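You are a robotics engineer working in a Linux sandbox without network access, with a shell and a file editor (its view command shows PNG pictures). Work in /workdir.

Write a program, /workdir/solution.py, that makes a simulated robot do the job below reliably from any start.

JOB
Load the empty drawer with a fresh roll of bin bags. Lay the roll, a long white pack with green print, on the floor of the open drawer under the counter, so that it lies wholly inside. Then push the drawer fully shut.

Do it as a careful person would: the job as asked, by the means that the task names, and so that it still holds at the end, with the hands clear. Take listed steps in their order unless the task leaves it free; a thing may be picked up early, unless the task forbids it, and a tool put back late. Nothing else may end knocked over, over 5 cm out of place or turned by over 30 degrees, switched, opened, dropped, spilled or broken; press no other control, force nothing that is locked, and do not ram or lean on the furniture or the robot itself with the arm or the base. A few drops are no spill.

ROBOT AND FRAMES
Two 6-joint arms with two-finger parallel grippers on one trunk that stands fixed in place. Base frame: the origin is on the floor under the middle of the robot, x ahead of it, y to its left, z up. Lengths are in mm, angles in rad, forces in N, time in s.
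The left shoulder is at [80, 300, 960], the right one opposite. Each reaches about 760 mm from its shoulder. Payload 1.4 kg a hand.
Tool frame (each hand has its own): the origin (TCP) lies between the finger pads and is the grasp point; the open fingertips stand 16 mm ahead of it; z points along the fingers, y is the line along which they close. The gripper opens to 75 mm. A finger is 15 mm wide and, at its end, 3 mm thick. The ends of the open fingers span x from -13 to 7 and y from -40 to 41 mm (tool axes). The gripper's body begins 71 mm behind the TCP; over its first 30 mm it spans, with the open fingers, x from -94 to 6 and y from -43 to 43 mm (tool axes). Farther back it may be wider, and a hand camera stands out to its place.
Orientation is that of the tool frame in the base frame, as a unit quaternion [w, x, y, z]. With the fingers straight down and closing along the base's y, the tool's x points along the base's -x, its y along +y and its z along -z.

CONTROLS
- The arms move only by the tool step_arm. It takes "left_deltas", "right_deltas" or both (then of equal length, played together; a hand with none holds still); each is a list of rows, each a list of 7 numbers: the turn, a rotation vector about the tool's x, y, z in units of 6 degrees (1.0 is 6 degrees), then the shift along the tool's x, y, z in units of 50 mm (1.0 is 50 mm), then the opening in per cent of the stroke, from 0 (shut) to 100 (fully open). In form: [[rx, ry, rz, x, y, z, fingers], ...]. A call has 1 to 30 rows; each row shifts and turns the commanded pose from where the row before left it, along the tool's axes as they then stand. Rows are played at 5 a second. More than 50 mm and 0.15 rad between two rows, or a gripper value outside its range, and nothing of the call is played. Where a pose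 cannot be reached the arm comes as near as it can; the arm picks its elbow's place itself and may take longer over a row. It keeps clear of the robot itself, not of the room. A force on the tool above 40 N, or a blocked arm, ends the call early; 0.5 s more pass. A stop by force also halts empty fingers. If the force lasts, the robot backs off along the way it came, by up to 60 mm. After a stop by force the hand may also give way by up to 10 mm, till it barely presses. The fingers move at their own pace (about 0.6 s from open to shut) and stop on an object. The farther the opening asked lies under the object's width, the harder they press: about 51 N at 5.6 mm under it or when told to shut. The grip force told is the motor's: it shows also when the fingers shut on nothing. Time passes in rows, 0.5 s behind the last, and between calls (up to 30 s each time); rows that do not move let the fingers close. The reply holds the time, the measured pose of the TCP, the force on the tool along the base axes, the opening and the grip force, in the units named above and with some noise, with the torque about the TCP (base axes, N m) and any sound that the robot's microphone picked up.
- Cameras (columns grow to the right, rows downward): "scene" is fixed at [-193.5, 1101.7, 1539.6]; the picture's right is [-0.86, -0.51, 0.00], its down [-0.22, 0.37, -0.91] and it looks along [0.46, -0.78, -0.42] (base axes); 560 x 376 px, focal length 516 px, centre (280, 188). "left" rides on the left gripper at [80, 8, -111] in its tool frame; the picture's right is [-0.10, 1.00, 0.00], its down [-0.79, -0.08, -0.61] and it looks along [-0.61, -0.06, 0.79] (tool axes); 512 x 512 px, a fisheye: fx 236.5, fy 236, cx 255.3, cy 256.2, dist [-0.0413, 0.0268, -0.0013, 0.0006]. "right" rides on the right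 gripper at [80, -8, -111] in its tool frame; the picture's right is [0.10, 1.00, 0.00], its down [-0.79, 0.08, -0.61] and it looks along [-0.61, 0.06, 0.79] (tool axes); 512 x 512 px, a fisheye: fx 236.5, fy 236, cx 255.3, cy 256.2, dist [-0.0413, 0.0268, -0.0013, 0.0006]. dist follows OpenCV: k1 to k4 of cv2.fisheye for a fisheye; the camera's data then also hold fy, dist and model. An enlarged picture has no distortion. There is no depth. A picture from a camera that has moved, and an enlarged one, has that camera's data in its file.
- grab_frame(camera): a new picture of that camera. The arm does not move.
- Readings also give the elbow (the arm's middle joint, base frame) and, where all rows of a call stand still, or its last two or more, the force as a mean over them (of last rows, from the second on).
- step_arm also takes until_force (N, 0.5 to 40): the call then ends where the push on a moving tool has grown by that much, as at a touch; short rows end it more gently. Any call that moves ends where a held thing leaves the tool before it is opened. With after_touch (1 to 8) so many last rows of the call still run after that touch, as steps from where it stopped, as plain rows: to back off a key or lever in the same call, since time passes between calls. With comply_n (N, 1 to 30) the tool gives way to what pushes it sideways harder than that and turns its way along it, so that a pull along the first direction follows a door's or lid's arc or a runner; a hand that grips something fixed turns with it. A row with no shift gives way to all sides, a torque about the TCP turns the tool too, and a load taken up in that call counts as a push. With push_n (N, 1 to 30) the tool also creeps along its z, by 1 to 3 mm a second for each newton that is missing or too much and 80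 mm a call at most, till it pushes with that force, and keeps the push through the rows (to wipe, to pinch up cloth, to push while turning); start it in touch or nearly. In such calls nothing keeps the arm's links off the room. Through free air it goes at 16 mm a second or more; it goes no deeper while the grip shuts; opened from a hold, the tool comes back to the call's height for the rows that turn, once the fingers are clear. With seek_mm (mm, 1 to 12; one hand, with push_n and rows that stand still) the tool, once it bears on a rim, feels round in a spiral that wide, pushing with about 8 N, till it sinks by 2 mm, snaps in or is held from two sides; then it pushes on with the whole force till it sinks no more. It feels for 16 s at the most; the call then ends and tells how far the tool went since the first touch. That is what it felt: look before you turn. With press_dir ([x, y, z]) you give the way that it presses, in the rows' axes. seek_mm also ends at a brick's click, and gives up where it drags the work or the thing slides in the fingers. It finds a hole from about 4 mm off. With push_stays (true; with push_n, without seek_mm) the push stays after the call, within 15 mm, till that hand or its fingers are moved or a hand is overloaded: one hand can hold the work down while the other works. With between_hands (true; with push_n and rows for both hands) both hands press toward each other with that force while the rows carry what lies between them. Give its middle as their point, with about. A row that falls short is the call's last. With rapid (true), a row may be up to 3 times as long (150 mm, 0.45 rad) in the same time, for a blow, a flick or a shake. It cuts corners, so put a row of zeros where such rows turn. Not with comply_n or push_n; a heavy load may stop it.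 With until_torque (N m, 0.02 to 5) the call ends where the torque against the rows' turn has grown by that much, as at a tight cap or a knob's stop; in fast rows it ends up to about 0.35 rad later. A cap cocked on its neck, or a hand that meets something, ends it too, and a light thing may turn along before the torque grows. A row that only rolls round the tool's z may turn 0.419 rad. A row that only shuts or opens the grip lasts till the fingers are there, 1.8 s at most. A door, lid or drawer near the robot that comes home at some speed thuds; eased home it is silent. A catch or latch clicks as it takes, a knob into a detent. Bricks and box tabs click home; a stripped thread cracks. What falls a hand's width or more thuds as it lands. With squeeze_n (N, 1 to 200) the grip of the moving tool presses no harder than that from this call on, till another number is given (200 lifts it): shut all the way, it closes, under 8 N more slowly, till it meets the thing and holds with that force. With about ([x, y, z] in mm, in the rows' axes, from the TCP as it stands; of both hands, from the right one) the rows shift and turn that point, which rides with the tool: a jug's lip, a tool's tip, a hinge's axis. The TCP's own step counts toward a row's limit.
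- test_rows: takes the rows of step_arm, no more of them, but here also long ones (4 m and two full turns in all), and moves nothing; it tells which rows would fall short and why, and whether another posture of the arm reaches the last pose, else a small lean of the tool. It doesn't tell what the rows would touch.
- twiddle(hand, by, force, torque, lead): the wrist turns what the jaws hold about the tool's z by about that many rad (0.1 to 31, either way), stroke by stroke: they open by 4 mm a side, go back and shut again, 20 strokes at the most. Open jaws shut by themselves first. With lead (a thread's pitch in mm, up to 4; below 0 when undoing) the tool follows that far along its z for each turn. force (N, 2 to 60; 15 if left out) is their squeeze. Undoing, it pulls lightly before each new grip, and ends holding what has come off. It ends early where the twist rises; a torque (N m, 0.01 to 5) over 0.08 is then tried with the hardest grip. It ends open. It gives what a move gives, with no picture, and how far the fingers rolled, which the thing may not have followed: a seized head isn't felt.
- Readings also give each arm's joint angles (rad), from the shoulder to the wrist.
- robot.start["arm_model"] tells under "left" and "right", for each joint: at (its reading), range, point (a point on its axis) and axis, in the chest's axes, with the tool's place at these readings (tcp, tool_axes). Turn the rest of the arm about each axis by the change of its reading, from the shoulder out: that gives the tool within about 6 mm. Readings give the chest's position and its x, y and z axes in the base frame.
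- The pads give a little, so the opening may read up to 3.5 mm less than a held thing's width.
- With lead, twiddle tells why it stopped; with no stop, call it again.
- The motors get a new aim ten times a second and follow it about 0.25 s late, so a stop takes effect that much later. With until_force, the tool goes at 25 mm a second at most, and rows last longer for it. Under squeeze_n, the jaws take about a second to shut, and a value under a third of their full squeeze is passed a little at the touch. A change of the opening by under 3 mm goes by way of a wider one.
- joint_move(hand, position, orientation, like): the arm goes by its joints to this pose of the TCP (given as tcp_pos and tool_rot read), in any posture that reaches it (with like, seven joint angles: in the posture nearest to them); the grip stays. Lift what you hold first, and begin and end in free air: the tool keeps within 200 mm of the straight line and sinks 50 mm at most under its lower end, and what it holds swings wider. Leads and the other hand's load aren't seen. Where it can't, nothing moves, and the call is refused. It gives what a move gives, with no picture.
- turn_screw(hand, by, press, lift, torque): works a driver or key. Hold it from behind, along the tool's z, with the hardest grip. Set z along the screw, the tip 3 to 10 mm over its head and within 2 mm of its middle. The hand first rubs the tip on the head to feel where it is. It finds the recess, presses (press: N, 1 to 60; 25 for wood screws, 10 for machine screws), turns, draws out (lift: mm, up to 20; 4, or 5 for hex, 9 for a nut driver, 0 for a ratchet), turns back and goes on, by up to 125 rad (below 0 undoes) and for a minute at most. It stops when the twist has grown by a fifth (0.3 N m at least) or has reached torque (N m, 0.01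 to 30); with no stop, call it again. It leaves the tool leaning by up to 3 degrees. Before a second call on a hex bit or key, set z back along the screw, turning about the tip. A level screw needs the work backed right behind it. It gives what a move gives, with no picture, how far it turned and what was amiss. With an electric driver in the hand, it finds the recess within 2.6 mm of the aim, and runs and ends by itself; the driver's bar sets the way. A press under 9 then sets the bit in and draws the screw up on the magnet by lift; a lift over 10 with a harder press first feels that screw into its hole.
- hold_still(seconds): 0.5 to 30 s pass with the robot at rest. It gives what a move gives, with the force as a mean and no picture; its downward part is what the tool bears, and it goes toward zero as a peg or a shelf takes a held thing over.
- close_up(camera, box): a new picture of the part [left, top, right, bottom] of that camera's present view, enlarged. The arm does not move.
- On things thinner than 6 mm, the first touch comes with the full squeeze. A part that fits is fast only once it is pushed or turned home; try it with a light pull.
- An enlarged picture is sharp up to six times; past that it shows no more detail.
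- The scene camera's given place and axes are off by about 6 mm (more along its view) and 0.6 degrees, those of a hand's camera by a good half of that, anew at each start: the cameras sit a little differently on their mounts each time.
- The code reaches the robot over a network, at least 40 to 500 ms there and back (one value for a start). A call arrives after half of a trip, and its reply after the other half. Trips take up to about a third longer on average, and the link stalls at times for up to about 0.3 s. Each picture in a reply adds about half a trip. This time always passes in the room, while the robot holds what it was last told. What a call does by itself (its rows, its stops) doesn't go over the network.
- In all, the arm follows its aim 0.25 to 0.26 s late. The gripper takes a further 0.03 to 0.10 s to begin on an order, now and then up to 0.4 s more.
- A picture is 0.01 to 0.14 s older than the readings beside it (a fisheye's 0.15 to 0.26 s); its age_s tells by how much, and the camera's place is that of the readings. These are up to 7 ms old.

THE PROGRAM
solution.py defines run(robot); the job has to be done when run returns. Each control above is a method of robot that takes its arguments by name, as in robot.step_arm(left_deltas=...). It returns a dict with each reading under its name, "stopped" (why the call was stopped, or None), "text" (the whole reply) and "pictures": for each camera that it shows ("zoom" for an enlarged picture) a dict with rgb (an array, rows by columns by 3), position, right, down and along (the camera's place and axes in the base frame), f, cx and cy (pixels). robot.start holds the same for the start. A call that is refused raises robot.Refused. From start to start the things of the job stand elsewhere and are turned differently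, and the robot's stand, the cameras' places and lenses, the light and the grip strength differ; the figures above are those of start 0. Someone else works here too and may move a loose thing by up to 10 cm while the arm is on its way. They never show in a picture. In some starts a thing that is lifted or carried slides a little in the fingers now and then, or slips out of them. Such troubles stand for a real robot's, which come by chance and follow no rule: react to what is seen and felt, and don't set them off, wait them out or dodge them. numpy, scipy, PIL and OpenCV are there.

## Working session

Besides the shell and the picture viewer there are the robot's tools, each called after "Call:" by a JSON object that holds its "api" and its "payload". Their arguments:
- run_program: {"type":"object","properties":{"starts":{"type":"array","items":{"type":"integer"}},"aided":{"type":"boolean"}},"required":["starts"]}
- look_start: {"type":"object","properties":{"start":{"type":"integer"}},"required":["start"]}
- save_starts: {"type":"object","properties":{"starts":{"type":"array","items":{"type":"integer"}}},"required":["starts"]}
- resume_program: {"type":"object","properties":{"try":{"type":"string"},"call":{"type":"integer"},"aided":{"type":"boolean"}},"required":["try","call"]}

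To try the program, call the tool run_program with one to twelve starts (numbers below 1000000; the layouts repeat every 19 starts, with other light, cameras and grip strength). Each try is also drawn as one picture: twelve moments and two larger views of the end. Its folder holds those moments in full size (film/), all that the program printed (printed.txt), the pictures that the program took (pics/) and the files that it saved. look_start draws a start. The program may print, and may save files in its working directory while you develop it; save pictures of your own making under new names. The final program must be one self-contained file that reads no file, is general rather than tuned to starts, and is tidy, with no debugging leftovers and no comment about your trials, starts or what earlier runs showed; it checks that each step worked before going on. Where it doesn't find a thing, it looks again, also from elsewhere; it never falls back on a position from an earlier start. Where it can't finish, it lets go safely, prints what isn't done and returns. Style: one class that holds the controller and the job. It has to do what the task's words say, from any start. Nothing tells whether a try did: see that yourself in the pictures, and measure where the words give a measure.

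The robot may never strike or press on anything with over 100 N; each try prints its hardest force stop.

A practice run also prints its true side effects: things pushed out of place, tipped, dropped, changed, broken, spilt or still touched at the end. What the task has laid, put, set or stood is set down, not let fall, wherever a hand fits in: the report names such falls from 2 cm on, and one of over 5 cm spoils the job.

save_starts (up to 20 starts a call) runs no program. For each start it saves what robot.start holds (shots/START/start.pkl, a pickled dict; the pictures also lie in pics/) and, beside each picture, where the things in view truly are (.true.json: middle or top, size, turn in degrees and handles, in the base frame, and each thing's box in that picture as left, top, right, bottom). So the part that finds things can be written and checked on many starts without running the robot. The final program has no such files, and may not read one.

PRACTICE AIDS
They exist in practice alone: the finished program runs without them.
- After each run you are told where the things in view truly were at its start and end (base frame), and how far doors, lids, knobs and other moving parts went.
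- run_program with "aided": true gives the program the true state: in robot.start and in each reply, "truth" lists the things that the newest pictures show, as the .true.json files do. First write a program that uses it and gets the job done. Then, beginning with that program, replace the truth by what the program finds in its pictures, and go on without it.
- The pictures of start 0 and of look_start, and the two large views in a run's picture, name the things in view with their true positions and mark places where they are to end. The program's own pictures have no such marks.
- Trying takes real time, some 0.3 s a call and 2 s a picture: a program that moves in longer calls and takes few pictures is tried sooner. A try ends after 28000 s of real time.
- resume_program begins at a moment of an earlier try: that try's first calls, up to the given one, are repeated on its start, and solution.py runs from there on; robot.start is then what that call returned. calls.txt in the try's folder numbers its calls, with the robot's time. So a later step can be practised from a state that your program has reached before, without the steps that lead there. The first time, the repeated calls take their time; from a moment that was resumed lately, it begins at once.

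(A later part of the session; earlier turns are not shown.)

View /workdir/my/m_left0.png

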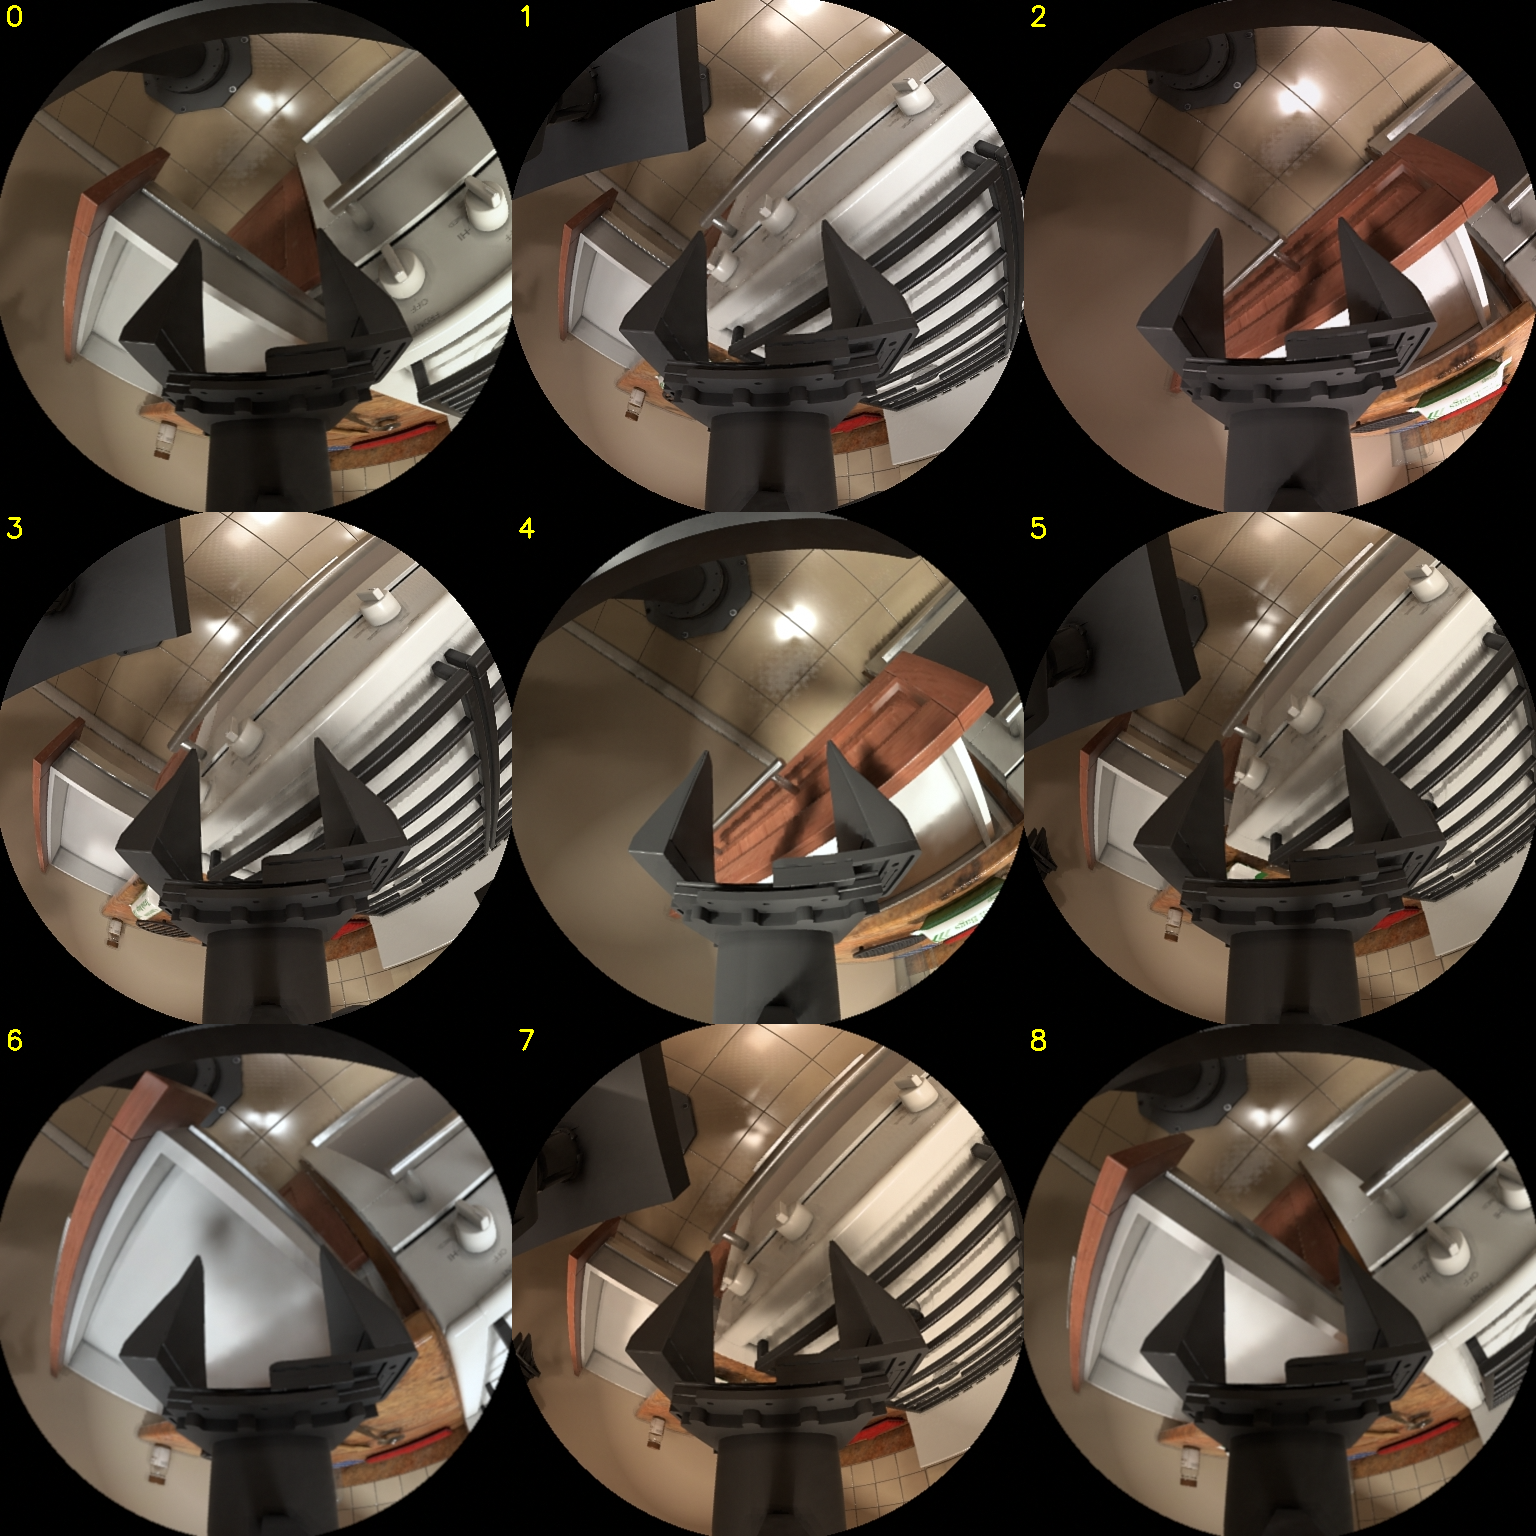

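```bash
cd /workdir; cat > kin.py <<'E'
import numpy as np, pickle
from scipy.spatial.transform import Rotation as Rot
def rot(v): return Rot.from_rotvec(v).as_matrix()
class Arm:
    def __init__(s,m,chest=(0,0,960)):
        s.at=np.array(m['at']);s.rng=np.array(m['range']);s.pt=np.array(m['point'])+chest;s.ax=np.array(m['axis'])
        s.tcp=np.array(m['tcp'])+chest;s.R=Rot.from_matrix(np.array(m['tool_axes']).T).as_matrix()
        s.j=[i for i in range(7) if np.linalg.norm(s.ax[i])>.5]
    def fk(s,q):
        R=np.eye(3);t=np.zeros(3);P=[];A=[]
        for i in s.j:
            a=s.ax[i]/np.linalg.norm(s.ax[i])
            P.append(R@s.pt[i]+t);A.append(R@a)
            Ri=rot(a*(q[i]-s.at[i]));t=t+R@(s.pt[i]-Ri@s.pt[i]);R=R@Ri
        return R@s.tcp+t,R@s.R,np.array(P),np.array(A)
    def ik(s,p,R,q0=None):
        q=(s.at if q0 is None else q0).copy()
        for it in range(60):
            p0,R0,P,A=s.fk(q)
            e=np.r_[p-p0,200*Rot.from_matrix(R@R0.T).as_rotvec()]
            if np.linalg.norm(e)<.3:break
            J=np.vstack([np.cross(A,p0-P).T,200*A.T])
            d=J.T@np.linalg.solve(J@J.T+100*np.eye(6),e)
            d*=min(1,.4/np.abs(d).max())
            q[s.j]+=d;q=np.clip(q,s.rng[:,0],s.rng[:,1])
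        return q,np.linalg.norm(e)
def grasp_R(a,th,ph):
    a=np.array([a[0],a[1],0.]);z=np.array([0,0,-1.]);x=-a;y=np.cross(z,x)
    R=np.c_[x,y,z]
    return R@rot([np.radians(ph),0,0])@rot([0,-np.radians(th),0])
if __name__=='__main__':
    import json
    for i in [0,1,2,9,10,11,12,13,15,17]:
        s=pickle.load(open(f'shots/{i}/start.pkl','rb'))
        arm=Arm(s['arm_model']['left'])
        r=[t for c in ['scene','left','right'] for t in json.load(open(f'shots/{i}/pics/000_{c}.true.json'))['things'] if t['name'].startswith('roll')][0]
        y=np.radians(r['yaw']);a=np.array([np.cos(y),np.sin(y)]);a*=np.sign(a[0])
        print(i,r['centre'])
        for sg in (1,-1):
          for ph in (0,10,20,30,40):
            row=''
            for th in (-30,-20,-10,0,10,20,30,40,50):
                R=grasp_R(sg*a,th,sg*ph)
                q,e=arm.ik(np.array(r['centre'])+[0,0,5],R)
                q2,e2=arm.ik(np.array(r['centre'])+[0,0,45],R,q)
                row+=' %4.2f%s'%(q[3],'*' if e2<1 else ' ') if e<1 else '   -  '
            if row.replace('-','').strip():print('  ',sg,'%3d'%ph,row, np.round(R[:,2],2))
E
python3 kin.py
```

```text
0 [572.0, 267.0, 937.0]
   1   0    -     -     -     -     -   0.47  0.98* 1.27* 1.51* [ 0.56 -0.52 -0.64]
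   1  10    -     -     -     -     -     -   0.62  1.06* 1.35* [ 0.48 -0.6  -0.63]
   1  20    -     -     -     -     -     -     -   0.78* 1.18* [ 0.41 -0.68 -0.6 ]
   1  30    -     -     -     -     -     -     -     -   0.98* [ 0.34 -0.76 -0.56]
   1  40    -     -     -     -     -     -     -     -   0.72* [ 0.28 -0.82 -0.49]
1 [500.0, 354.0, 937.0]
   1   0    -     -     -     -   0.98* 1.20* 1.39* 1.55* 1.70* [ 0.54 -0.54 -0.64]
   1  10    -     -     -     -     -   0.90  1.14* 1.34* 1.52* [ 0.46 -0.62 -0.63]
   1  20    -     -     -     -     -     -   0.82  1.10* 1.32* [ 0.39 -0.7  -0.6 ]
   1  30    -     -     -     -     -     -     -     -   1.10* [ 0.31 -0.77 -0.56]
   -1   0  1.69* 1.55*   -     -     -     -     -     -     -   [-0.54  0.54 -0.64]
   -1  10  1.51* 1.35*   -     -     -     -     -     -     -   [-0.62  0.46 -0.63]
   -1  20  1.33* 1.13    -     -     -     -     -     -     -   [-0.7   0.39 -0.6 ]
   -1  30  1.12    -     -     -     -     -     -     -     -   [-0.77  0.31 -0.56]
2 [564.0, 573.0, 937.0]
9 [618.0, 270.0, 937.0]
   1   0    -     -     -     -     -     -     -   0.96* 1.28* [ 0.6  -0.47 -0.64]
   1  10    -     -     -     -     -     -     -   0.65  1.11* [ 0.53 -0.56 -0.63]
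   1  20    -     -     -     -     -     -     -     -   0.91* [ 0.47 -0.64 -0.6 ]
   1  30    -     -     -     -     -     -     -     -   0.64  [ 0.41 -0.72 -0.56]
10 [603.0, 233.0, 937.0]
   1   0    -     -     -     -     -     -   0.54  1.03* 1.32* [ 0.54 -0.54 -0.64]
   1  10    -     -     -     -     -     -     -   0.73  1.14* [ 0.46 -0.62 -0.63]
   1  20    -     -     -     -     -     -     -     -   0.92* [ 0.39 -0.7  -0.6 ]
   1  30    -     -     -     -     -     -     -     -   0.63  [ 0.31 -0.77 -0.56]
11 [693.0, 353.0, 937.0]
12 [575.0, 350.0, 937.0]
   1   0    -     -     -     -     -     -   0.79* 1.09* 1.31* [ 0.54 -0.54 -0.64]
   1  10    -     -     -     -     -     -     -   0.73  1.07* [ 0.46 -0.62 -0.63]
   1  20    -     -     -     -     -     -     -     -   0.74* [ 0.39 -0.7  -0.6 ]
13 [483.0, 604.0, 937.0]
   1   0    -     -     -     -     -     -   0.94* 1.26* 1.51* [ 0.77  0.   -0.64]
   1  10    -     -     -     -     -     -   0.58  1.06* 1.36* [ 0.77 -0.11 -0.63]
   1  20    -     -     -     -     -     -     -   0.81* 1.21* [ 0.77 -0.22 -0.6 ]
   1  30    -     -     -     -     -     -     -   0.24  1.04* [ 0.77 -0.32 -0.56]
   1  40    -     -     -     -     -     -     -     -   0.84* [ 0.77 -0.41 -0.49]
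15 [460.0, 313.0, 937.0]
   1   0    -     -     -   1.09  1.32* 1.51* 1.69* 1.86* 2.03* [ 0.6  -0.48 -0.64]
   1  10    -     -     -     -   1.12  1.34* 1.53* 1.72* 1.90* [ 0.53 -0.57 -0.63]
   1  20    -     -     -     -     -   1.14  1.36* 1.57* 1.77* [ 0.46 -0.65 -0.6 ]
   1  30    -     -     -     -     -     -   1.18* 1.41* 1.64* [ 0.39 -0.73 -0.56]
   1  40    -     -     -     -     -     -     -   1.25* 1.50* [ 0.34 -0.8  -0.49]
17 [548.0, 235.0, 937.0]
   1   0    -     -     -     -     -   0.83* 1.17* 1.43* 1.65* [ 0.54 -0.54 -0.64]
   1  10    -     -     -     -     -     -   0.93* 1.25* 1.51* [ 0.46 -0.62 -0.63]
   1  20    -     -     -     -     -     -   0.56  1.05* 1.36* [ 0.39 -0.7  -0.6 ]
   1  30    -     -     -     -     -     -     -   0.79* 1.21* [ 0.31 -0.77 -0.56]
   1  40    -     -     -     -     -     -     -     -   1.03* [ 0.25 -0.83 -0.49]
```

```bash
cd /workdir; sed -i 's/R=grasp_R(sg\*a,th,sg\*ph)/R=grasp_R(sg*a,th,-sg*ph)/; s/for i in \[0,1,2,9,10,11,12,13,15,17\]/for i in [0,2,9,11,13,15]/; s/for ph in (0,10,20,30,40)/for ph in (0,10,20,30,40,50,60)/' kin.py; python3 kin.py
```

```text
0 [572.0, 267.0, 937.0]
   1   0    -     -     -     -     -   0.47  0.98* 1.27* 1.51* [ 0.56 -0.52 -0.64]
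   1  10    -     -     -     -     -   0.92* 1.22* 1.46* 1.66* [ 0.64 -0.44 -0.63]
   1  20    -     -     -     -   0.84* 1.18* 1.42* 1.63* 1.80* [ 0.71 -0.36 -0.6 ]
   1  30    -     -     -   0.69  1.11* 1.38* 1.60* 1.78* 1.92* [ 0.78 -0.29 -0.56]
   1  40    -     -     -   0.99* 1.32* 1.56* 1.75* 1.91* 2.04* [ 0.84 -0.22 -0.49]
   1  50    -     -   0.74* 1.20* 1.49* 1.72* 1.89* 2.03* 2.14* [ 0.9  -0.16 -0.41]
   1  60    -     -   0.98* 1.38* 1.65* 1.85* 2.01* 2.14* 2.23* [ 0.94 -0.12 -0.32]
   -1  60  2.25* 2.17*   -     -     -     -     -     -     -   [-0.18  0.93 -0.32]
2 [564.0, 573.0, 937.0]
   1  20    -     -     -     -     -   0.62  0.78* 0.88* 0.94* [ 0.7  -0.39 -0.6 ]
   1  30    -     -   0.49  0.83* 1.01* 1.13* 1.21* 1.25* 1.27* [ 0.77 -0.31 -0.56]
   1  40    -   0.74* 1.03* 1.22* 1.35* 1.44* 1.49* 1.52* 1.52* [ 0.83 -0.25 -0.49]
   1  50  0.76* 1.11* 1.33* 1.48* 1.60* 1.67* 1.72* 1.73* 1.71* [ 0.89 -0.19 -0.41]
   1  60  1.09* 1.35* 1.54* 1.68* 1.79* 1.85* 1.89* 1.89* 1.86* [ 0.94 -0.15 -0.32]
   -1  20  0.88* 0.85* 0.77* 0.63    -     -     -     -     -   [-0.39  0.7  -0.6 ]
   -1  30  1.22* 1.22* 1.20* 1.13* 1.02* 0.85* 0.50    -     -   [-0.31  0.77 -0.56]
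   -1  40  1.46* 1.48* 1.48* 1.44* 1.37* 1.25* 1.06*   -     -   [-0.25  0.83 -0.49]
   -1  50  1.64* 1.69* 1.70* 1.68* 1.62* 1.52* 1.37*   -     -   [-0.19  0.89 -0.41]
   -1  60  1.79* 1.85* 1.88* 1.87* 1.82* 1.74* 1.60*   -     -   [-0.15  0.94 -0.32]
9 [618.0, 270.0, 937.0]
   1   0    -     -     -     -     -     -     -   0.96* 1.28* [ 0.6  -0.47 -0.64]
   1  10    -     -     -     -     -     -   0.82* 1.18* 1.43* [ 0.67 -0.38 -0.63]
   1  20    -     -     -     -     -   0.66  1.09* 1.36* 1.57* [ 0.74 -0.3  -0.6 ]
   1  30    -     -     -     -   0.24  0.98* 1.29* 1.52* 1.70* [ 0.8  -0.22 -0.56]
   1  40    -     -     -     -   0.82* 1.21* 1.46* 1.66* 1.82* [ 0.86 -0.15 -0.49]
   1  50    -     -     -   0.46  1.08* 1.39* 1.61* 1.78* 1.92* [ 0.91 -0.08 -0.41]
   1  60    -     -     -   0.85* 1.27* 1.54* 1.73* 1.89* 2.00* [ 0.95 -0.03 -0.32]
   -1  60  2.03*   -     -     -     -     -     -     -     -   [-0.26  0.91 -0.32]
11 [693.0, 353.0, 937.0]
   1  10    -     -     -     -     -     -     -     -   0.56  [ 0.67 -0.4  -0.63]
   1  20    -     -     -     -     -     -     -   0.54  0.95* [ 0.73 -0.31 -0.6 ]
   1  30    -     -     -     -     -     -   0.55  0.96* 1.18* [ 0.8  -0.23 -0.56]
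   1  40    -     -     -     -     -   0.51  0.97* 1.21* 1.37* [ 0.86 -0.16 -0.49]
   1  50    -     -     -     -   0.24  0.94* 1.21* 1.39* 1.51* [ 0.91 -0.1  -0.41]
   1  60    -     -     -     -   0.86* 1.18* 1.39* 1.53* 1.63* [ 0.95 -0.05 -0.32]
   -1  50  1.52*   -     -     -     -     -     -     -     -   [-0.29  0.86 -0.41]
   -1  60  1.64* 1.57*   -     -     -     -     -     -     -   [-0.25  0.91 -0.32]
13 [483.0, 604.0, 937.0]
   1   0    -     -     -     -     -     -   0.94* 1.26* 1.51* [ 0.77  0.   -0.64]
   1  10    -     -     -     -     -   0.82* 1.18* 1.43* 1.64* [ 0.77  0.11 -0.63]
   1  20    -     -     -     -   0.67  1.09* 1.37* 1.59* 1.77* [ 0.77  0.22 -0.6 ]
   1  30    -     -     -     -   0.98* 1.30* 1.54* 1.73* 1.89* [ 0.77  0.32 -0.56]
   1  40    -     -     -   0.78* 1.19* 1.47* 1.69* 1.86* 2.00* [ 0.77  0.41 -0.49]
   1  50    -     -     -   1.02* 1.37* 1.62* 1.82* 1.98* 2.10* [ 0.77  0.49 -0.41]
   1  60    -     -   0.67* 1.21* 1.53* 1.76* 1.94* 2.08* 2.18* [ 0.77  0.56 -0.32]
   -1  60  2.21*   -     -     -     -     -     -     -     -   [-0.77  0.56 -0.32]
15 [460.0, 313.0, 937.0]
   1   0    -     -     -   1.09  1.32* 1.51* 1.69* 1.86* 2.03* [ 0.6  -0.48 -0.64]
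   1  10    -     -   1.04  1.28* 1.49* 1.67* 1.84* 2.00* 2.15* [ 0.67 -0.4  -0.63]
   1  20    -   0.95  1.22* 1.45* 1.64* 1.82* 1.98* 2.13* 2.27* [ 0.73 -0.31 -0.6 ]
   1  30    -   1.11  1.37* 1.59* 1.79* 1.96* 2.12* 2.26* 2.38* [ 0.8  -0.23 -0.56]
   1  40    -   1.23* 1.50* 1.72* 1.92* 2.10* 2.25* 2.38* 2.49* [ 0.86 -0.16 -0.49]
   1  50    -   1.33* 1.61* 1.85* 2.05* 2.22* 2.37* 2.50* 2.60* [ 0.91 -0.1  -0.41]
   1  60    -   1.40* 1.71* 1.96* 2.17* 2.35* 2.49* 2.60* 2.69* [ 0.95 -0.05 -0.32]
   -1  60  2.71* 2.63*   -     -     -     -     -     -     -   [-0.25  0.91 -0.32]
```

```bash
cd /workdir; cat > solution.py <<'E'
import numpy as np, pickle
from scipy.spatial.transform import Rotation as Rot
def rot(v): return Rot.from_rotvec(v).as_matrix()
def quat(q): return Rot.from_quat([q[1],q[2],q[3],q[0]]).as_matrix()
LOG=[]
class C:
    def __init__(s,robot):
        s.r=robot;s.last=robot.start
        s.p=np.array(s.last['left_tcp_pos']);s.R=quat(s.last['left_tool_rot']);s.g=100
    def call(s,name,tag='',**k):
        r=getattr(s.r,name)(**k)
        LOG.append((name,tag,k,dict(r)))
        if 'left_tcp_pos' in r: s.last=r
        return r
    def move(s,p,R,step=30,tag='',**k):
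        p=np.array(p,float)
        rv=Rot.from_matrix(s.R.T@R).as_rotvec()
        n=int(max(1,np.ceil(np.linalg.norm(p-s.p)/step),np.ceil(np.linalg.norm(rv)/.1)))
        rows=[]
        for i in range(n):
            Ri=s.R@rot(rv*i/n)
            rows.append(list(rv/n/np.radians(6))+list(Ri.T@(p-s.p)/n/50)+[s.g])
        r=s.call('step_arm',tag,left_deltas=rows,**k)
        s.p,s.R=p,R
        print(tag,'t',r['time'],'cmd',p,'got',r['left_tcp_pos'],'dR',np.degrees(Rot.from_matrix(quat(r['left_tool_rot'])@R.T).as_rotvec()).round(1),'F',r['left_contact_force'],r['stopped'],list(r.get('pictures',{})))
        return r
def lean(az,tilt,roll=0):
    D=np.array([[-1,0,0],[0,1,0],[0,0,-1.]])
    return rot([0,0,np.radians(az)])@rot([0,-np.radians(tilt),0])@D@rot([0,0,np.radians(roll)])
def run(robot):
    c=C(robot)
    try:
        r=c.call('close_up',camera='scene',box=[150,170,250,270]);print(r['text'],r.keys(),r['pictures'].keys())
        c.call('close_up',camera='scene',box=[200,170,330,300])
        r=c.move(c.p+[0,0,200],c.R,tag='up');print(r['text'])
        c.move(c.p,c.R,tag='zero')
        c.move(c.p,c.R,tag='zero')
        r=c.call('hold_still',seconds=1);print(r['text'])
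        c.g=0
        c.move([400,300,1200],lean(0,30),tag='look1')
        r=c.call('grab_frame',camera='left');print(r['text'],r.keys())
        r=c.call('close_up',camera='left',box=[100,30,400,330]);print(r['text'],{k:v for k,v in r['pictures']['zoom'].items() if k!='rgb'})
        c.call('close_up',camera='scene',box=[100,0,300,200])
        c.move([400,300,1250],lean(0,45),tag='look2')
        c.call('grab_frame',camera='left')
        c.move([450,220,1150],lean(-20,30),tag='look3')
        c.call('grab_frame',camera='left')
        c.g=100
        c.move([520,300,1080],lean(-20,35,25),tag='look4')
        c.call('grab_frame',camera='left')
        c.call('close_up',camera='scene',box=[100,30,300,230])
        c.call('grab_frame',camera='scene')
        print(robot.test_rows(left_deltas=[[0,0,0,0,0,8,100]]))
    finally:
        pickle.dump(LOG,open('log.pkl','wb'))
E
```

```text
(no output)
```

Call:
{"api": "run_program", "payload": {"starts": [0], "aided": true}}

```text
start 0: the program ran to its end; ended at 12 s after 19 calls; force stops 0; side effects: none; picture: runs/002_start0/film.png
truly, at the start (base frame, mm): roll of trash bags middle [572.0, 267.0, 937.0], turned 137.0 degrees; dish cupboard drawer inside top [648.0, 169.0, 768.0], turned -45.0 degrees; dish cupboard drawer middle [602.0, 122.0, 786.0], slid to 280.0 (shut 0.0, open 475.0); gas range front right knob middle [347.0, 413.0, 856.0], turned to 0.0 degrees (shut 0.0, open 160.0); gas range back right knob middle [276.0, 484.0, 856.0], turned to 0.0 degrees (shut 0.0, open 160.0); front right burner cap middle [395.0, 595.0, 935.0], turned -45.0 degrees; serving spoon middle [627.0, 462.0, 921.0], turned 45.0 degrees; wooden spoon middle [698.0, 419.0, 918.0], turned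 43.0 degrees
truly, at the end (base frame, mm): roll of trash bags middle [572.0, 267.0, 937.0], turned 137.0 degrees; dish cupboard drawer middle [602.0, 122.0, 786.0], slid to 280.0 (shut 0.0, open 475.0); wooden spoon middle [698.0, 419.0, 918.0], turned 43.0 degrees; serving spoon middle [627.0, 462.0, 921.0], turned 45.0 degrees; gas range front right knob middle [347.0, 413.0, 856.0], turned to 0.0 degrees (shut 0.0, open 160.0); trivet middle [797.0, 235.0, 919.0], turned -45.0 degrees; front right burner cap middle [395.0, 595.0, 935.0], turned -45.0 degrees; gas range back right knob middle [276.0, 484.0, 856.0], turned to 0.0 degrees (shut 0.0, open 160.0); lid middle [818.0, 45.0, 1004.0], turned -45.0 degrees; cumin jar middle [818.0, 45.0, 960.0], turned -45.0 degrees; right range grate middle [477.0, 730.0, 934.0], turned -45.0 degrees
truly, parts that move: dish cupboard drawer slides from 0 (shut) to 475 (open) mm: 280 at the start, 280 to 280 on the way, 280 at the end; gas range front right knob turns from 0 (shut) to 160 (open) degrees: 0 at the start, 0 to 0 on the way, 0 at the end; gas range back right knob turns from 0 (shut) to 160 (open) degrees: 0 at the start, 0 to 0 on the way, 0 at the end
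1.2, -6.6] None []
look4 t 11.9 cmd [ 520.  300. 1080.] got [518.7, 301.1, 1032.0] dR [ 0.4 -0.5  0.5] F [1.9, -0.5, 2.3] None []
{'stopped': None, 'text': 'left hand would fall short: row 1 (row 1: the arm is stretched; short by 64.0 mm and 0.0 rad; no clear posture reaches the last pose from here; it does with the tool turned by [-0.035, -0.506, 0.105] rad about the base axes)', 'left hand would fall short': 'row 1 (row 1: the arm is stretched; short by 64.0 mm and 0.0 rad; no clear posture reaches the last pose from here; it does with the tool turned by [-0.035, -0.506, 0.105] rad about the base axes)', 'truth': [{'name': 'roll of trash bags', 'centre': [572.0, 267.0, 937.0], 'size': [190.0, 50.0, 53.0], 'yaw': 137.0, 'tilt': 2, 'foot_top_z': [909.0, 964.0]}, {'name': 'dish cupboard drawer', 'centre': [602.0, 122.0, 786.0], 'handles': [[429.0, -51.0, 804.0]], 'moves': 'slides', 'axis': [-0.71, -0.71, 0.0], 'now': 280.0, 'shut_open': [0.0, 475.0]}, {'name': 'wooden spoon', 'centre': [698.0, 419.0, 918.0], 'size': [299.0, 48.0, 16.0], 'yaw': 43.0, 'tilt': 0, 'foot_top_z': [910.0, 926.0], 'handles': [[654.0, 379.0, 916.0]]}, {'name': 'serving spoon', 'centre': [627.0, 462.0, 921.0], 'size': [268.0, 57.0, 21.0], 'yaw': 45.0, 'tilt': 0, 'foot_top_z': [910.0, 932.0], 'handles': [[601.0, 435.0, 920.0]]}, {'name': 'gas range front right knob', 'centre': [347.0, 413.0, 856.0], 'handles': [[347.0, 413.0, 856.0]], 'moves': 'turns', 'axis': [0.71, 0.71, 0.0], 'pivot': [356.0, 423.0, 856.0], 'now': 0.0, 'shut_open': [0.0, 160.0]}, {'name': 'trivet', 'centre': [797.0, 235.0, 919.0], 'size': [180.0, 180.0, 18.0], 'yaw': -45.0, 'tilt': 0, 'foot_top_z': [910.0, 928.0]}, {'name': 'front right burner cap', 'centre': [395.0, 595.0, 935.0], 'size': [88.0, 86.0, 8.0], 'yaw': -45.0, 'tilt':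 0, 'foot_top_z': [931.0, 939.0]}, {'name': 'gas range back right knob', 'centre': [276.0, 484.0, 856.0], 'handles': [[276.0, 484.0, 856.0]], 'moves': 'turns', 'axis': [0.71, 0.71, 0.0], 'pivot': [286.0, 494.0, 856.0], 'now': 0.0, 'shut_open': [0.0, 160.0]}, {'name': 'lid', 'centre': [818.0, 45.0, 1004.0], 'size': [39.0, 39.0, 18.0], 'yaw': -45.0, 'tilt': 0, 'foot_top_z': [995.0, 1013.0]}, {'name': 'cumin jar', 'centre': [818.0, 45.0, 960.0], 'size': [43.0, 43.0, 100.0], 'yaw': -45.0, 'tilt': 0, 'foot_top_z': [910.0, 1010.0]}, {'name': 'right range grate', 'centre': [477.0, 730.0, 934.0], 'size': [329.0, 533.0, 42.0], 'yaw': -45.0, 'tilt': 0, 'foot_top_z': [913.0, 955.0]}], 'pictures': {}}
```

```bash
cd /workdir; ls runs/002_start0 runs/002_start0/pics; cut -c1-400 runs/002_start0/printed.txt | head -120; cat runs/002_start0/calls.txt | cut -c1-200
```

```text
runs/002_start0:
calls.txt
film
film.png
log.pkl
pics
printed.txt
solution.py

runs/002_start0/pics:
000_left.json
000_left.png
000_right.json
000_right.png
000_scene.json
000_scene.png
001_zoom.json
001_zoom.png
002_zoom.json
002_zoom.png
009_left.json
009_left.png
010_zoom.json
010_zoom.png
011_zoom.json
011_zoom.png
013_left.json
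013_left.png
015_left.json
015_left.png
018_left.json
018_left.png
019_zoom.json
019_zoom.png
020_scene.json
020_scene.png
3.76 times; it has an f, cx and cy of its own dict_keys(['stopped', 'text', '3.76 times; it has an f, cx and cy of its own', 'truth', 'pictures']) dict_keys(['zoom'])
up t 2.0 cmd [ 306.5  300.  1085.2] got [305.0, 300.5, 1033.9] dR [-0.   0.   0.1] F [-4.3, -1.0, -2.6] None []
time: 2.0
left_tcp_pos: [305.0, 300.5, 1033.9]
left_tool_rot: [0.003, 0.0, 1.0, -0.004]
left_contact_force: [-4.3, -1.0, -2.6]
left_wrist_torque: [-0.02, -0.03, 0.01]
left_finger_gap: 74.9
left_finger_force: 0.0
left_joint angles: [-0.007, 0.077, 0.0, 1.531, 1.527, 1.562, -0.007]
left_elbow: [101.3, 301.6, 1222.0]
left hand out of reach, approached as far as the arm can: row 6 (row 6: joint 4 at its end (1 is at the shoulder); short by 24.0 mm and 0.0 rad)
right_tcp_pos: [397.3, -298.1, 884.2]
right_tool_rot: [0.002, -0.003, 1.0, 0.003]
right_contact_force: [-0.8, -0.4, 1.0]
right_wrist_torque: [0.03, 0.03, 0.0]
right_finger_gap: 75.1
right_finger_force: 0.1
right_joint angles: [0.003, 0.466, 0.0, 1.63, 1.042, 1.566, -0.003]
right_elbow: [200.8, -298.8, 1195.7]
left joints allow a turn about the tool's z of: [2.094, -2.094]
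chest position: [-0.0, 0.2, 960.0]
chest axes: [[1.0, 0.0, 0.0], [0.0, 1.0, 0.0], [0.0, 0.0, 1.0]]
zero t 2.8 cmd [ 306.5  300.  1085.2] got [305.1, 300.5, 1033.9] dR [-0.   0.   0.1] F [-4.4, -0.5, -1.9] None []
zero t 3.6 cmd [ 306.5  300.  1085.2] got [305.2, 300.5, 1034.0] dR [-0.  -0.1  0.1] F [-4.3, 0.7, -2.3] None []
time: 5.2
left_tcp_pos: [305.2, 300.5, 1034.0]
left_tool_rot: [0.004, 0.0, 1.0, -0.004]
left_contact_force: [-3.6, 0.2, -2.9]
left_mean force: [-3.18, -0.08, -2.51]
left_wrist_torque: [0.02, -0.04, -0.01]
left_finger_gap: 74.9
left_finger_force: 0.0
left_joint angles: [-0.007, 0.077, 0.0, 1.529, 1.527, 1.562, -0.007]
left_elbow: [101.3, 301.6, 1222.0]
right_tcp_pos: [397.3, -298.1, 884.2]
right_tool_rot: [0.002, -0.003, 1.0, 0.003]
right_contact_force: [0.5, 0.2, -0.5]
right_mean force: [-0.12, 0.16, 0.08]
right_wrist_torque: [-0.01, -0.02, 0.02]
right_finger_gap: 75.1
right_finger_force: 0.0
right_joint angles: [0.003, 0.466, 0.0, 1.63, 1.042, 1.566, -0.003]
right_elbow: [199.6, -299.6, 1198.3]
chest position: [-0.0, 0.2, 960.0]
chest axes: [[1.0, 0.0, 0.0], [0.0, 1.0, 0.0], [0.0, 0.0, 1.0]]
look1 t 6.9 cmd [ 400.  300. 1200.] got [398.3, 301.6, 1148.6] dR [0.1 0.2 0. ] F [-5.8, 0.4, -6.1] None []
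taken dict_keys(['stopped', 'text', 'taken', 'truth', 'pictures'])
0.50 times; it has an f, cx and cy of its own {'position': array([ 272.5,  308.7, 1206. ]), 'right': array([0.0856, 0.9951, 0.0501]), 'down': array([ 0.3777, -0.079 ,  0.9226]), 'along': array([ 0.922 , -0.0601, -0.3826]), 'f': 119.4, 'cx': 255.8, 'cy': 255.8, 'age_s': 0.186}
look2 t 8.5 cmd [ 400.  300. 1250.] got [400.7, 301.3, 1197.4] dR [0.4 0.3 0. ] F [4.1, 0.6, 5.5] None []
look3 t 10.2 cmd [ 450.  220. 1150.] got [448.2, 221.0, 1097.3] dR [ 0.  -0.2  0.6] F [-7.3, 1.2, -6.6] None []
look4 t 11.9 cmd [ 520.  300. 1080.] got [518.7, 301.1, 1032.0] dR [ 0.4 -0.5  0.5] F [1.9, -0.5, 2.3] None []
{'stopped': None, 'text': 'left hand would fall short: row 1 (row 1: the arm is stretched; short by 64.0 mm and 0.0 rad; no clear posture reaches the last pose from here; it does with the tool turned by [-0.035, -0.506, 0.105] rad about the base axes)', 'left hand would fall short': 'row 1 (row 1: the arm is stretched; short by 64.0 mm and 0.0 rad; no clear posture reaches the last pose from here;
1 0.1 s close_up
2 0.2 s close_up
3 2.0 s step_arm
4 2.8 s step_arm
5 3.6 s step_arm
6 5.2 s hold_still
7 6.9 s step_arm
8 7.0 s grab_frame
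9 7.1 s close_up
10 7.2 s close_up
11 8.5 s step_arm
12 8.6 s grab_frame
13 10.2 s step_arm
14 10.2 s grab_frame
15 11.9 s step_arm
16 11.9 s grab_frame
17 12.0 s close_up
18 12.2 s grab_frame
19 12.3 s test_rows
```

```bash
cd /workdir; cat > mk.py <<'E'
import sys,cv2,numpy as np
out=sys.argv[1];cols=int(sys.argv[2]);H=int(sys.argv[3])
ims=[]
for f in sys.argv[4:]:
    im=cv2.imread(f);s=H/max(im.shape[:2]);im=cv2.resize(im,None,fx=s,fy=s,interpolation=cv2.INTER_AREA)
    c=np.zeros((H,H,3),np.uint8);c[:im.shape[0],:im.shape[1]]=im[:H,:H]
    cv2.putText(c,'/'.join(f.split('/')[-3::2])[-30:],(4,16),0,0.45,(0,255,255),1);ims.append(c)
while len(ims)%cols: ims.append(np.zeros_like(ims[0]))
cv2.imwrite(out,np.vstack([np.hstack(ims[i:i+cols]) for i in range(0,len(ims),cols)]))
E
P=runs/002_start0/pics; python3 mk.py my/a.png 3 512 $P/001_zoom.png $P/002_zoom.png $P/009_left.png $P/010_zoom.png $P/011_zoom.png $P/013_left.png $P/015_left.png $P/018_left.png $P/019_zoom.png; cat $P/001_zoom.json $P/010_zoom.json $P/009_left.json; python3 -c "
import cv2
print(cv2.imread('$P/001_zoom.png').shape,cv2.imread('$P/010_zoom.png').shape)"
```

```text
{"position": [-193.5, 1101.7, 1539.6], "right": [-0.8617, -0.5075, 0.0], "down": [-0.2152, 0.3654, -0.9057], "along": [0.4596, -0.7804, -0.424], "f": 1942.1, "cx": 580.8, "cy": 67.7, "age_s": 0.045}{"position": [272.5, 308.7, 1206.0], "right": [0.0856, 0.9951, 0.0501], "down": [0.3777, -0.079, 0.9226], "along": [0.922, -0.0601, -0.3826], "f": 119.4, "cx": 255.8, "cy": 255.8, "age_s": 0.186}{"position": [272.6, 308.7, 1206.0], "right": [0.0856, 0.9951, 0.0501], "down": [0.3779, -0.079, 0.9225], "along": [0.9219, -0.06, -0.3828], "f": 236.5, "cx": 255.3, "cy": 256.2, "fy": 236.0, "dist": [-0.0413, 0.0268, -0.0013, 0.0006], "model": "fisheye",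 "age_s": 0.176}(376, 560, 3) (512, 512, 3)
```

View /workdir/my/a.png

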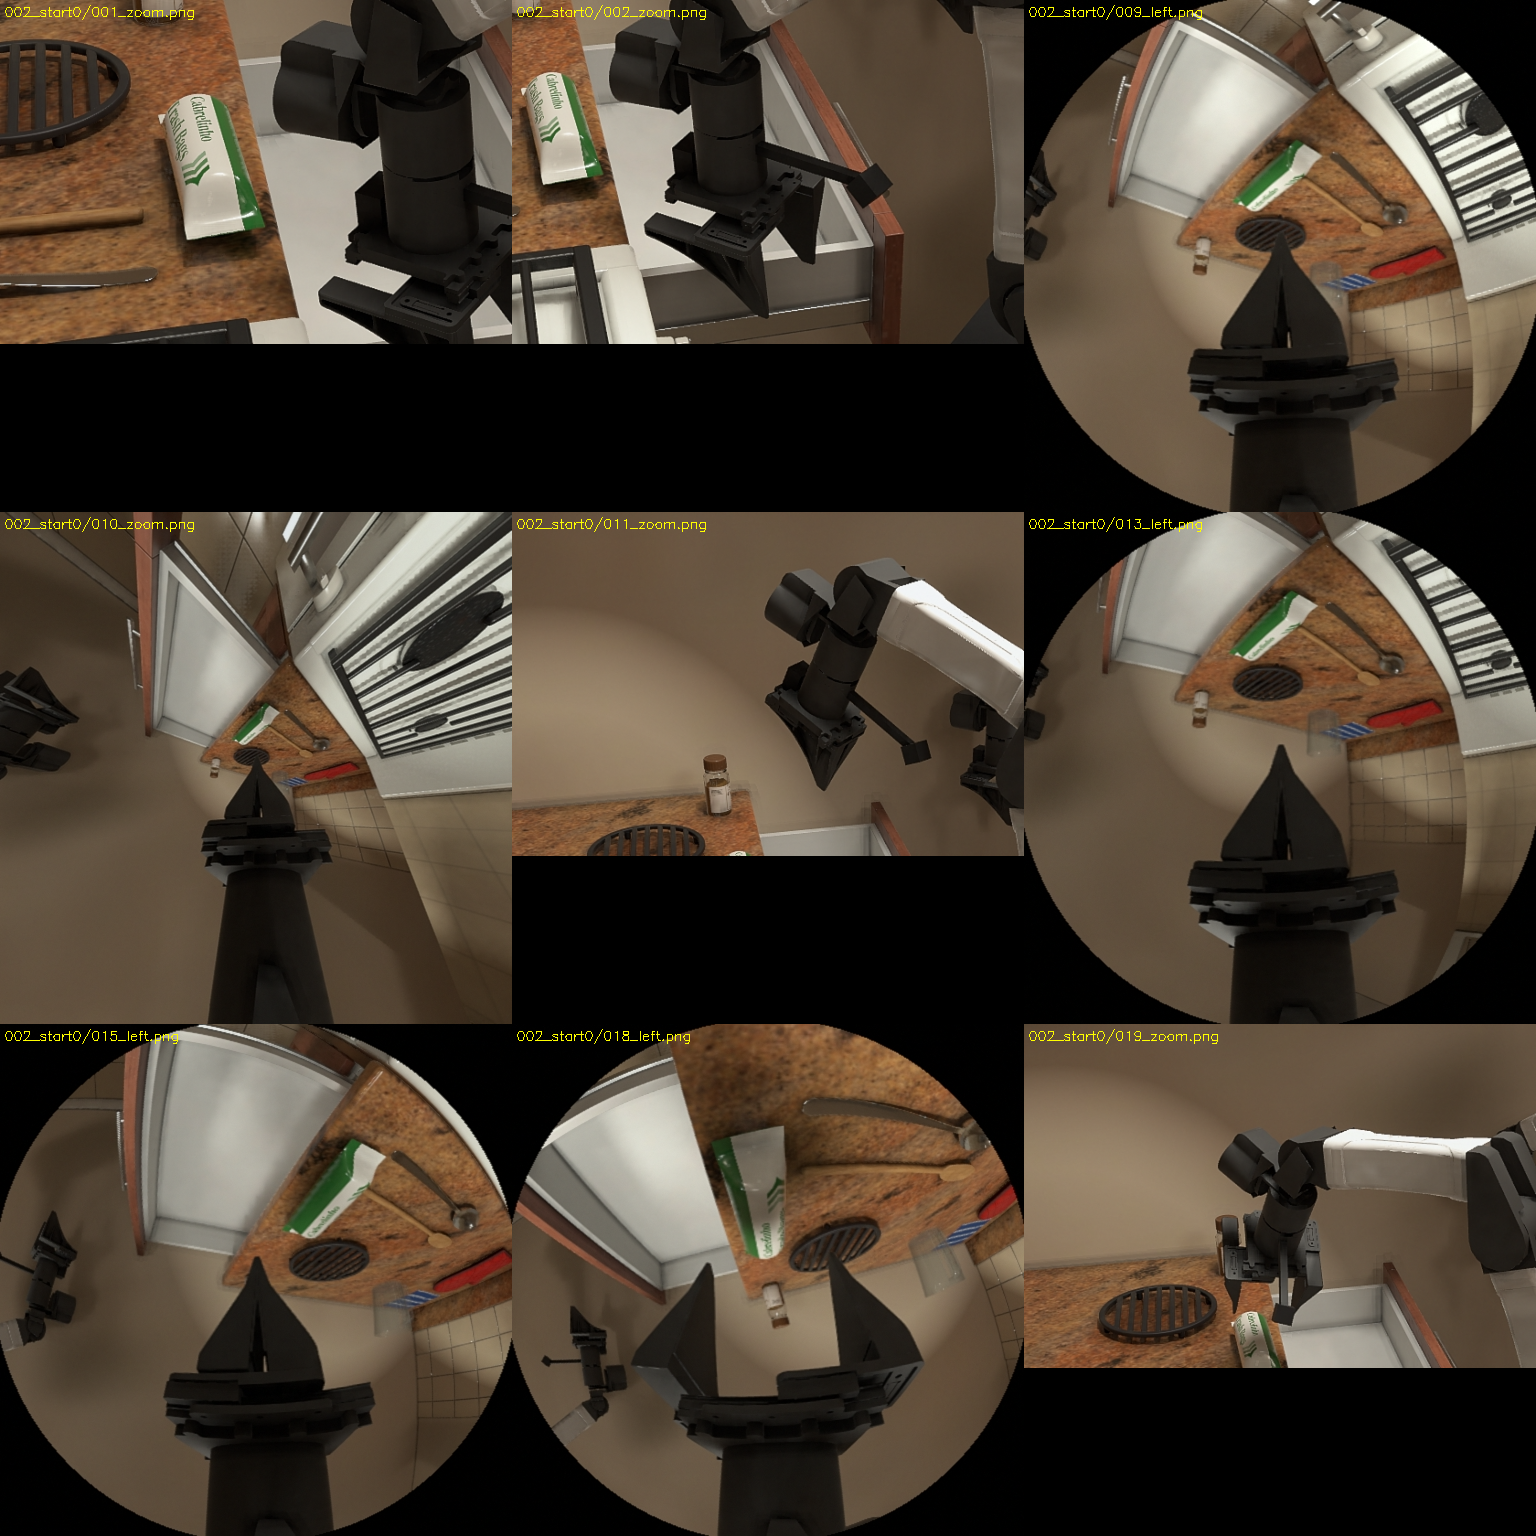

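```bash
cd /workdir; cp solution.py explore1.py; python3 - <<'E'
s=open('explore1.py').read()
s=s[:s.index('def run(robot)')]+'''
def proj(p,P):
    d=np.array(P)-p['position'];z=d@p['along']
    return np.array([p['cx']+p['f']*(d@p['right'])/z,p['cy']+p['f']*(d@p['down'])/z]),z
def run(robot):
    c=C(robot)
    try:
        T={t['name']:t for t in robot.start['truth']}
        sc=robot.start['pictures']['scene']
        d=T['dish cupboard drawer'];h=np.array(d['handles'][0]);n=np.array(d['axis']);n/=np.linalg.norm(n)
        def zoom(P,size):
            uv,z=proj(sc,P);w=size*sc['f']/z/2
            c.call('close_up',camera='scene',box=[max(0,int(uv[0]-w*1.49)),max(0,int(uv[1]-w)),min(560,int(uv[0]+w*1.49)),min(376,int(uv[1]+w))])
        zoom(c.p+c.R@[-30,0,-90],300)
        if c.p[2]<900: c.move(c.p+[0,0,110],c.R,tag='up')
        c.g=0
        c.move([380,330,1150],lean(0,25),tag='look1')
        c.call('grab_frame',camera='left')
        zoom(h-n*170,620)
        v=np.cross([0,0,1],n)
        zoom(h-n*170-v*240,300)
        mid=h-n*170
        for du,dv,z,tl in [(0,-150,1130,20),(120,-150,1100,20),(-100,-170,1120,30),(250,-150,1050,30),(0,-50,1060,35)]:
            p=mid+n*du+v*dv;p[2]=z
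            az=np.degrees(np.arctan2(p[1]-300,p[0]-60))
            c.move(p,lean(az,tl,10),tag='look')
            c.call('grab_frame',camera='left')
    finally:
        pickle.dump(LOG,open('log.pkl','wb'))
'''
open('solution.py','w').write(s)
E
```

```text
(no output)
```

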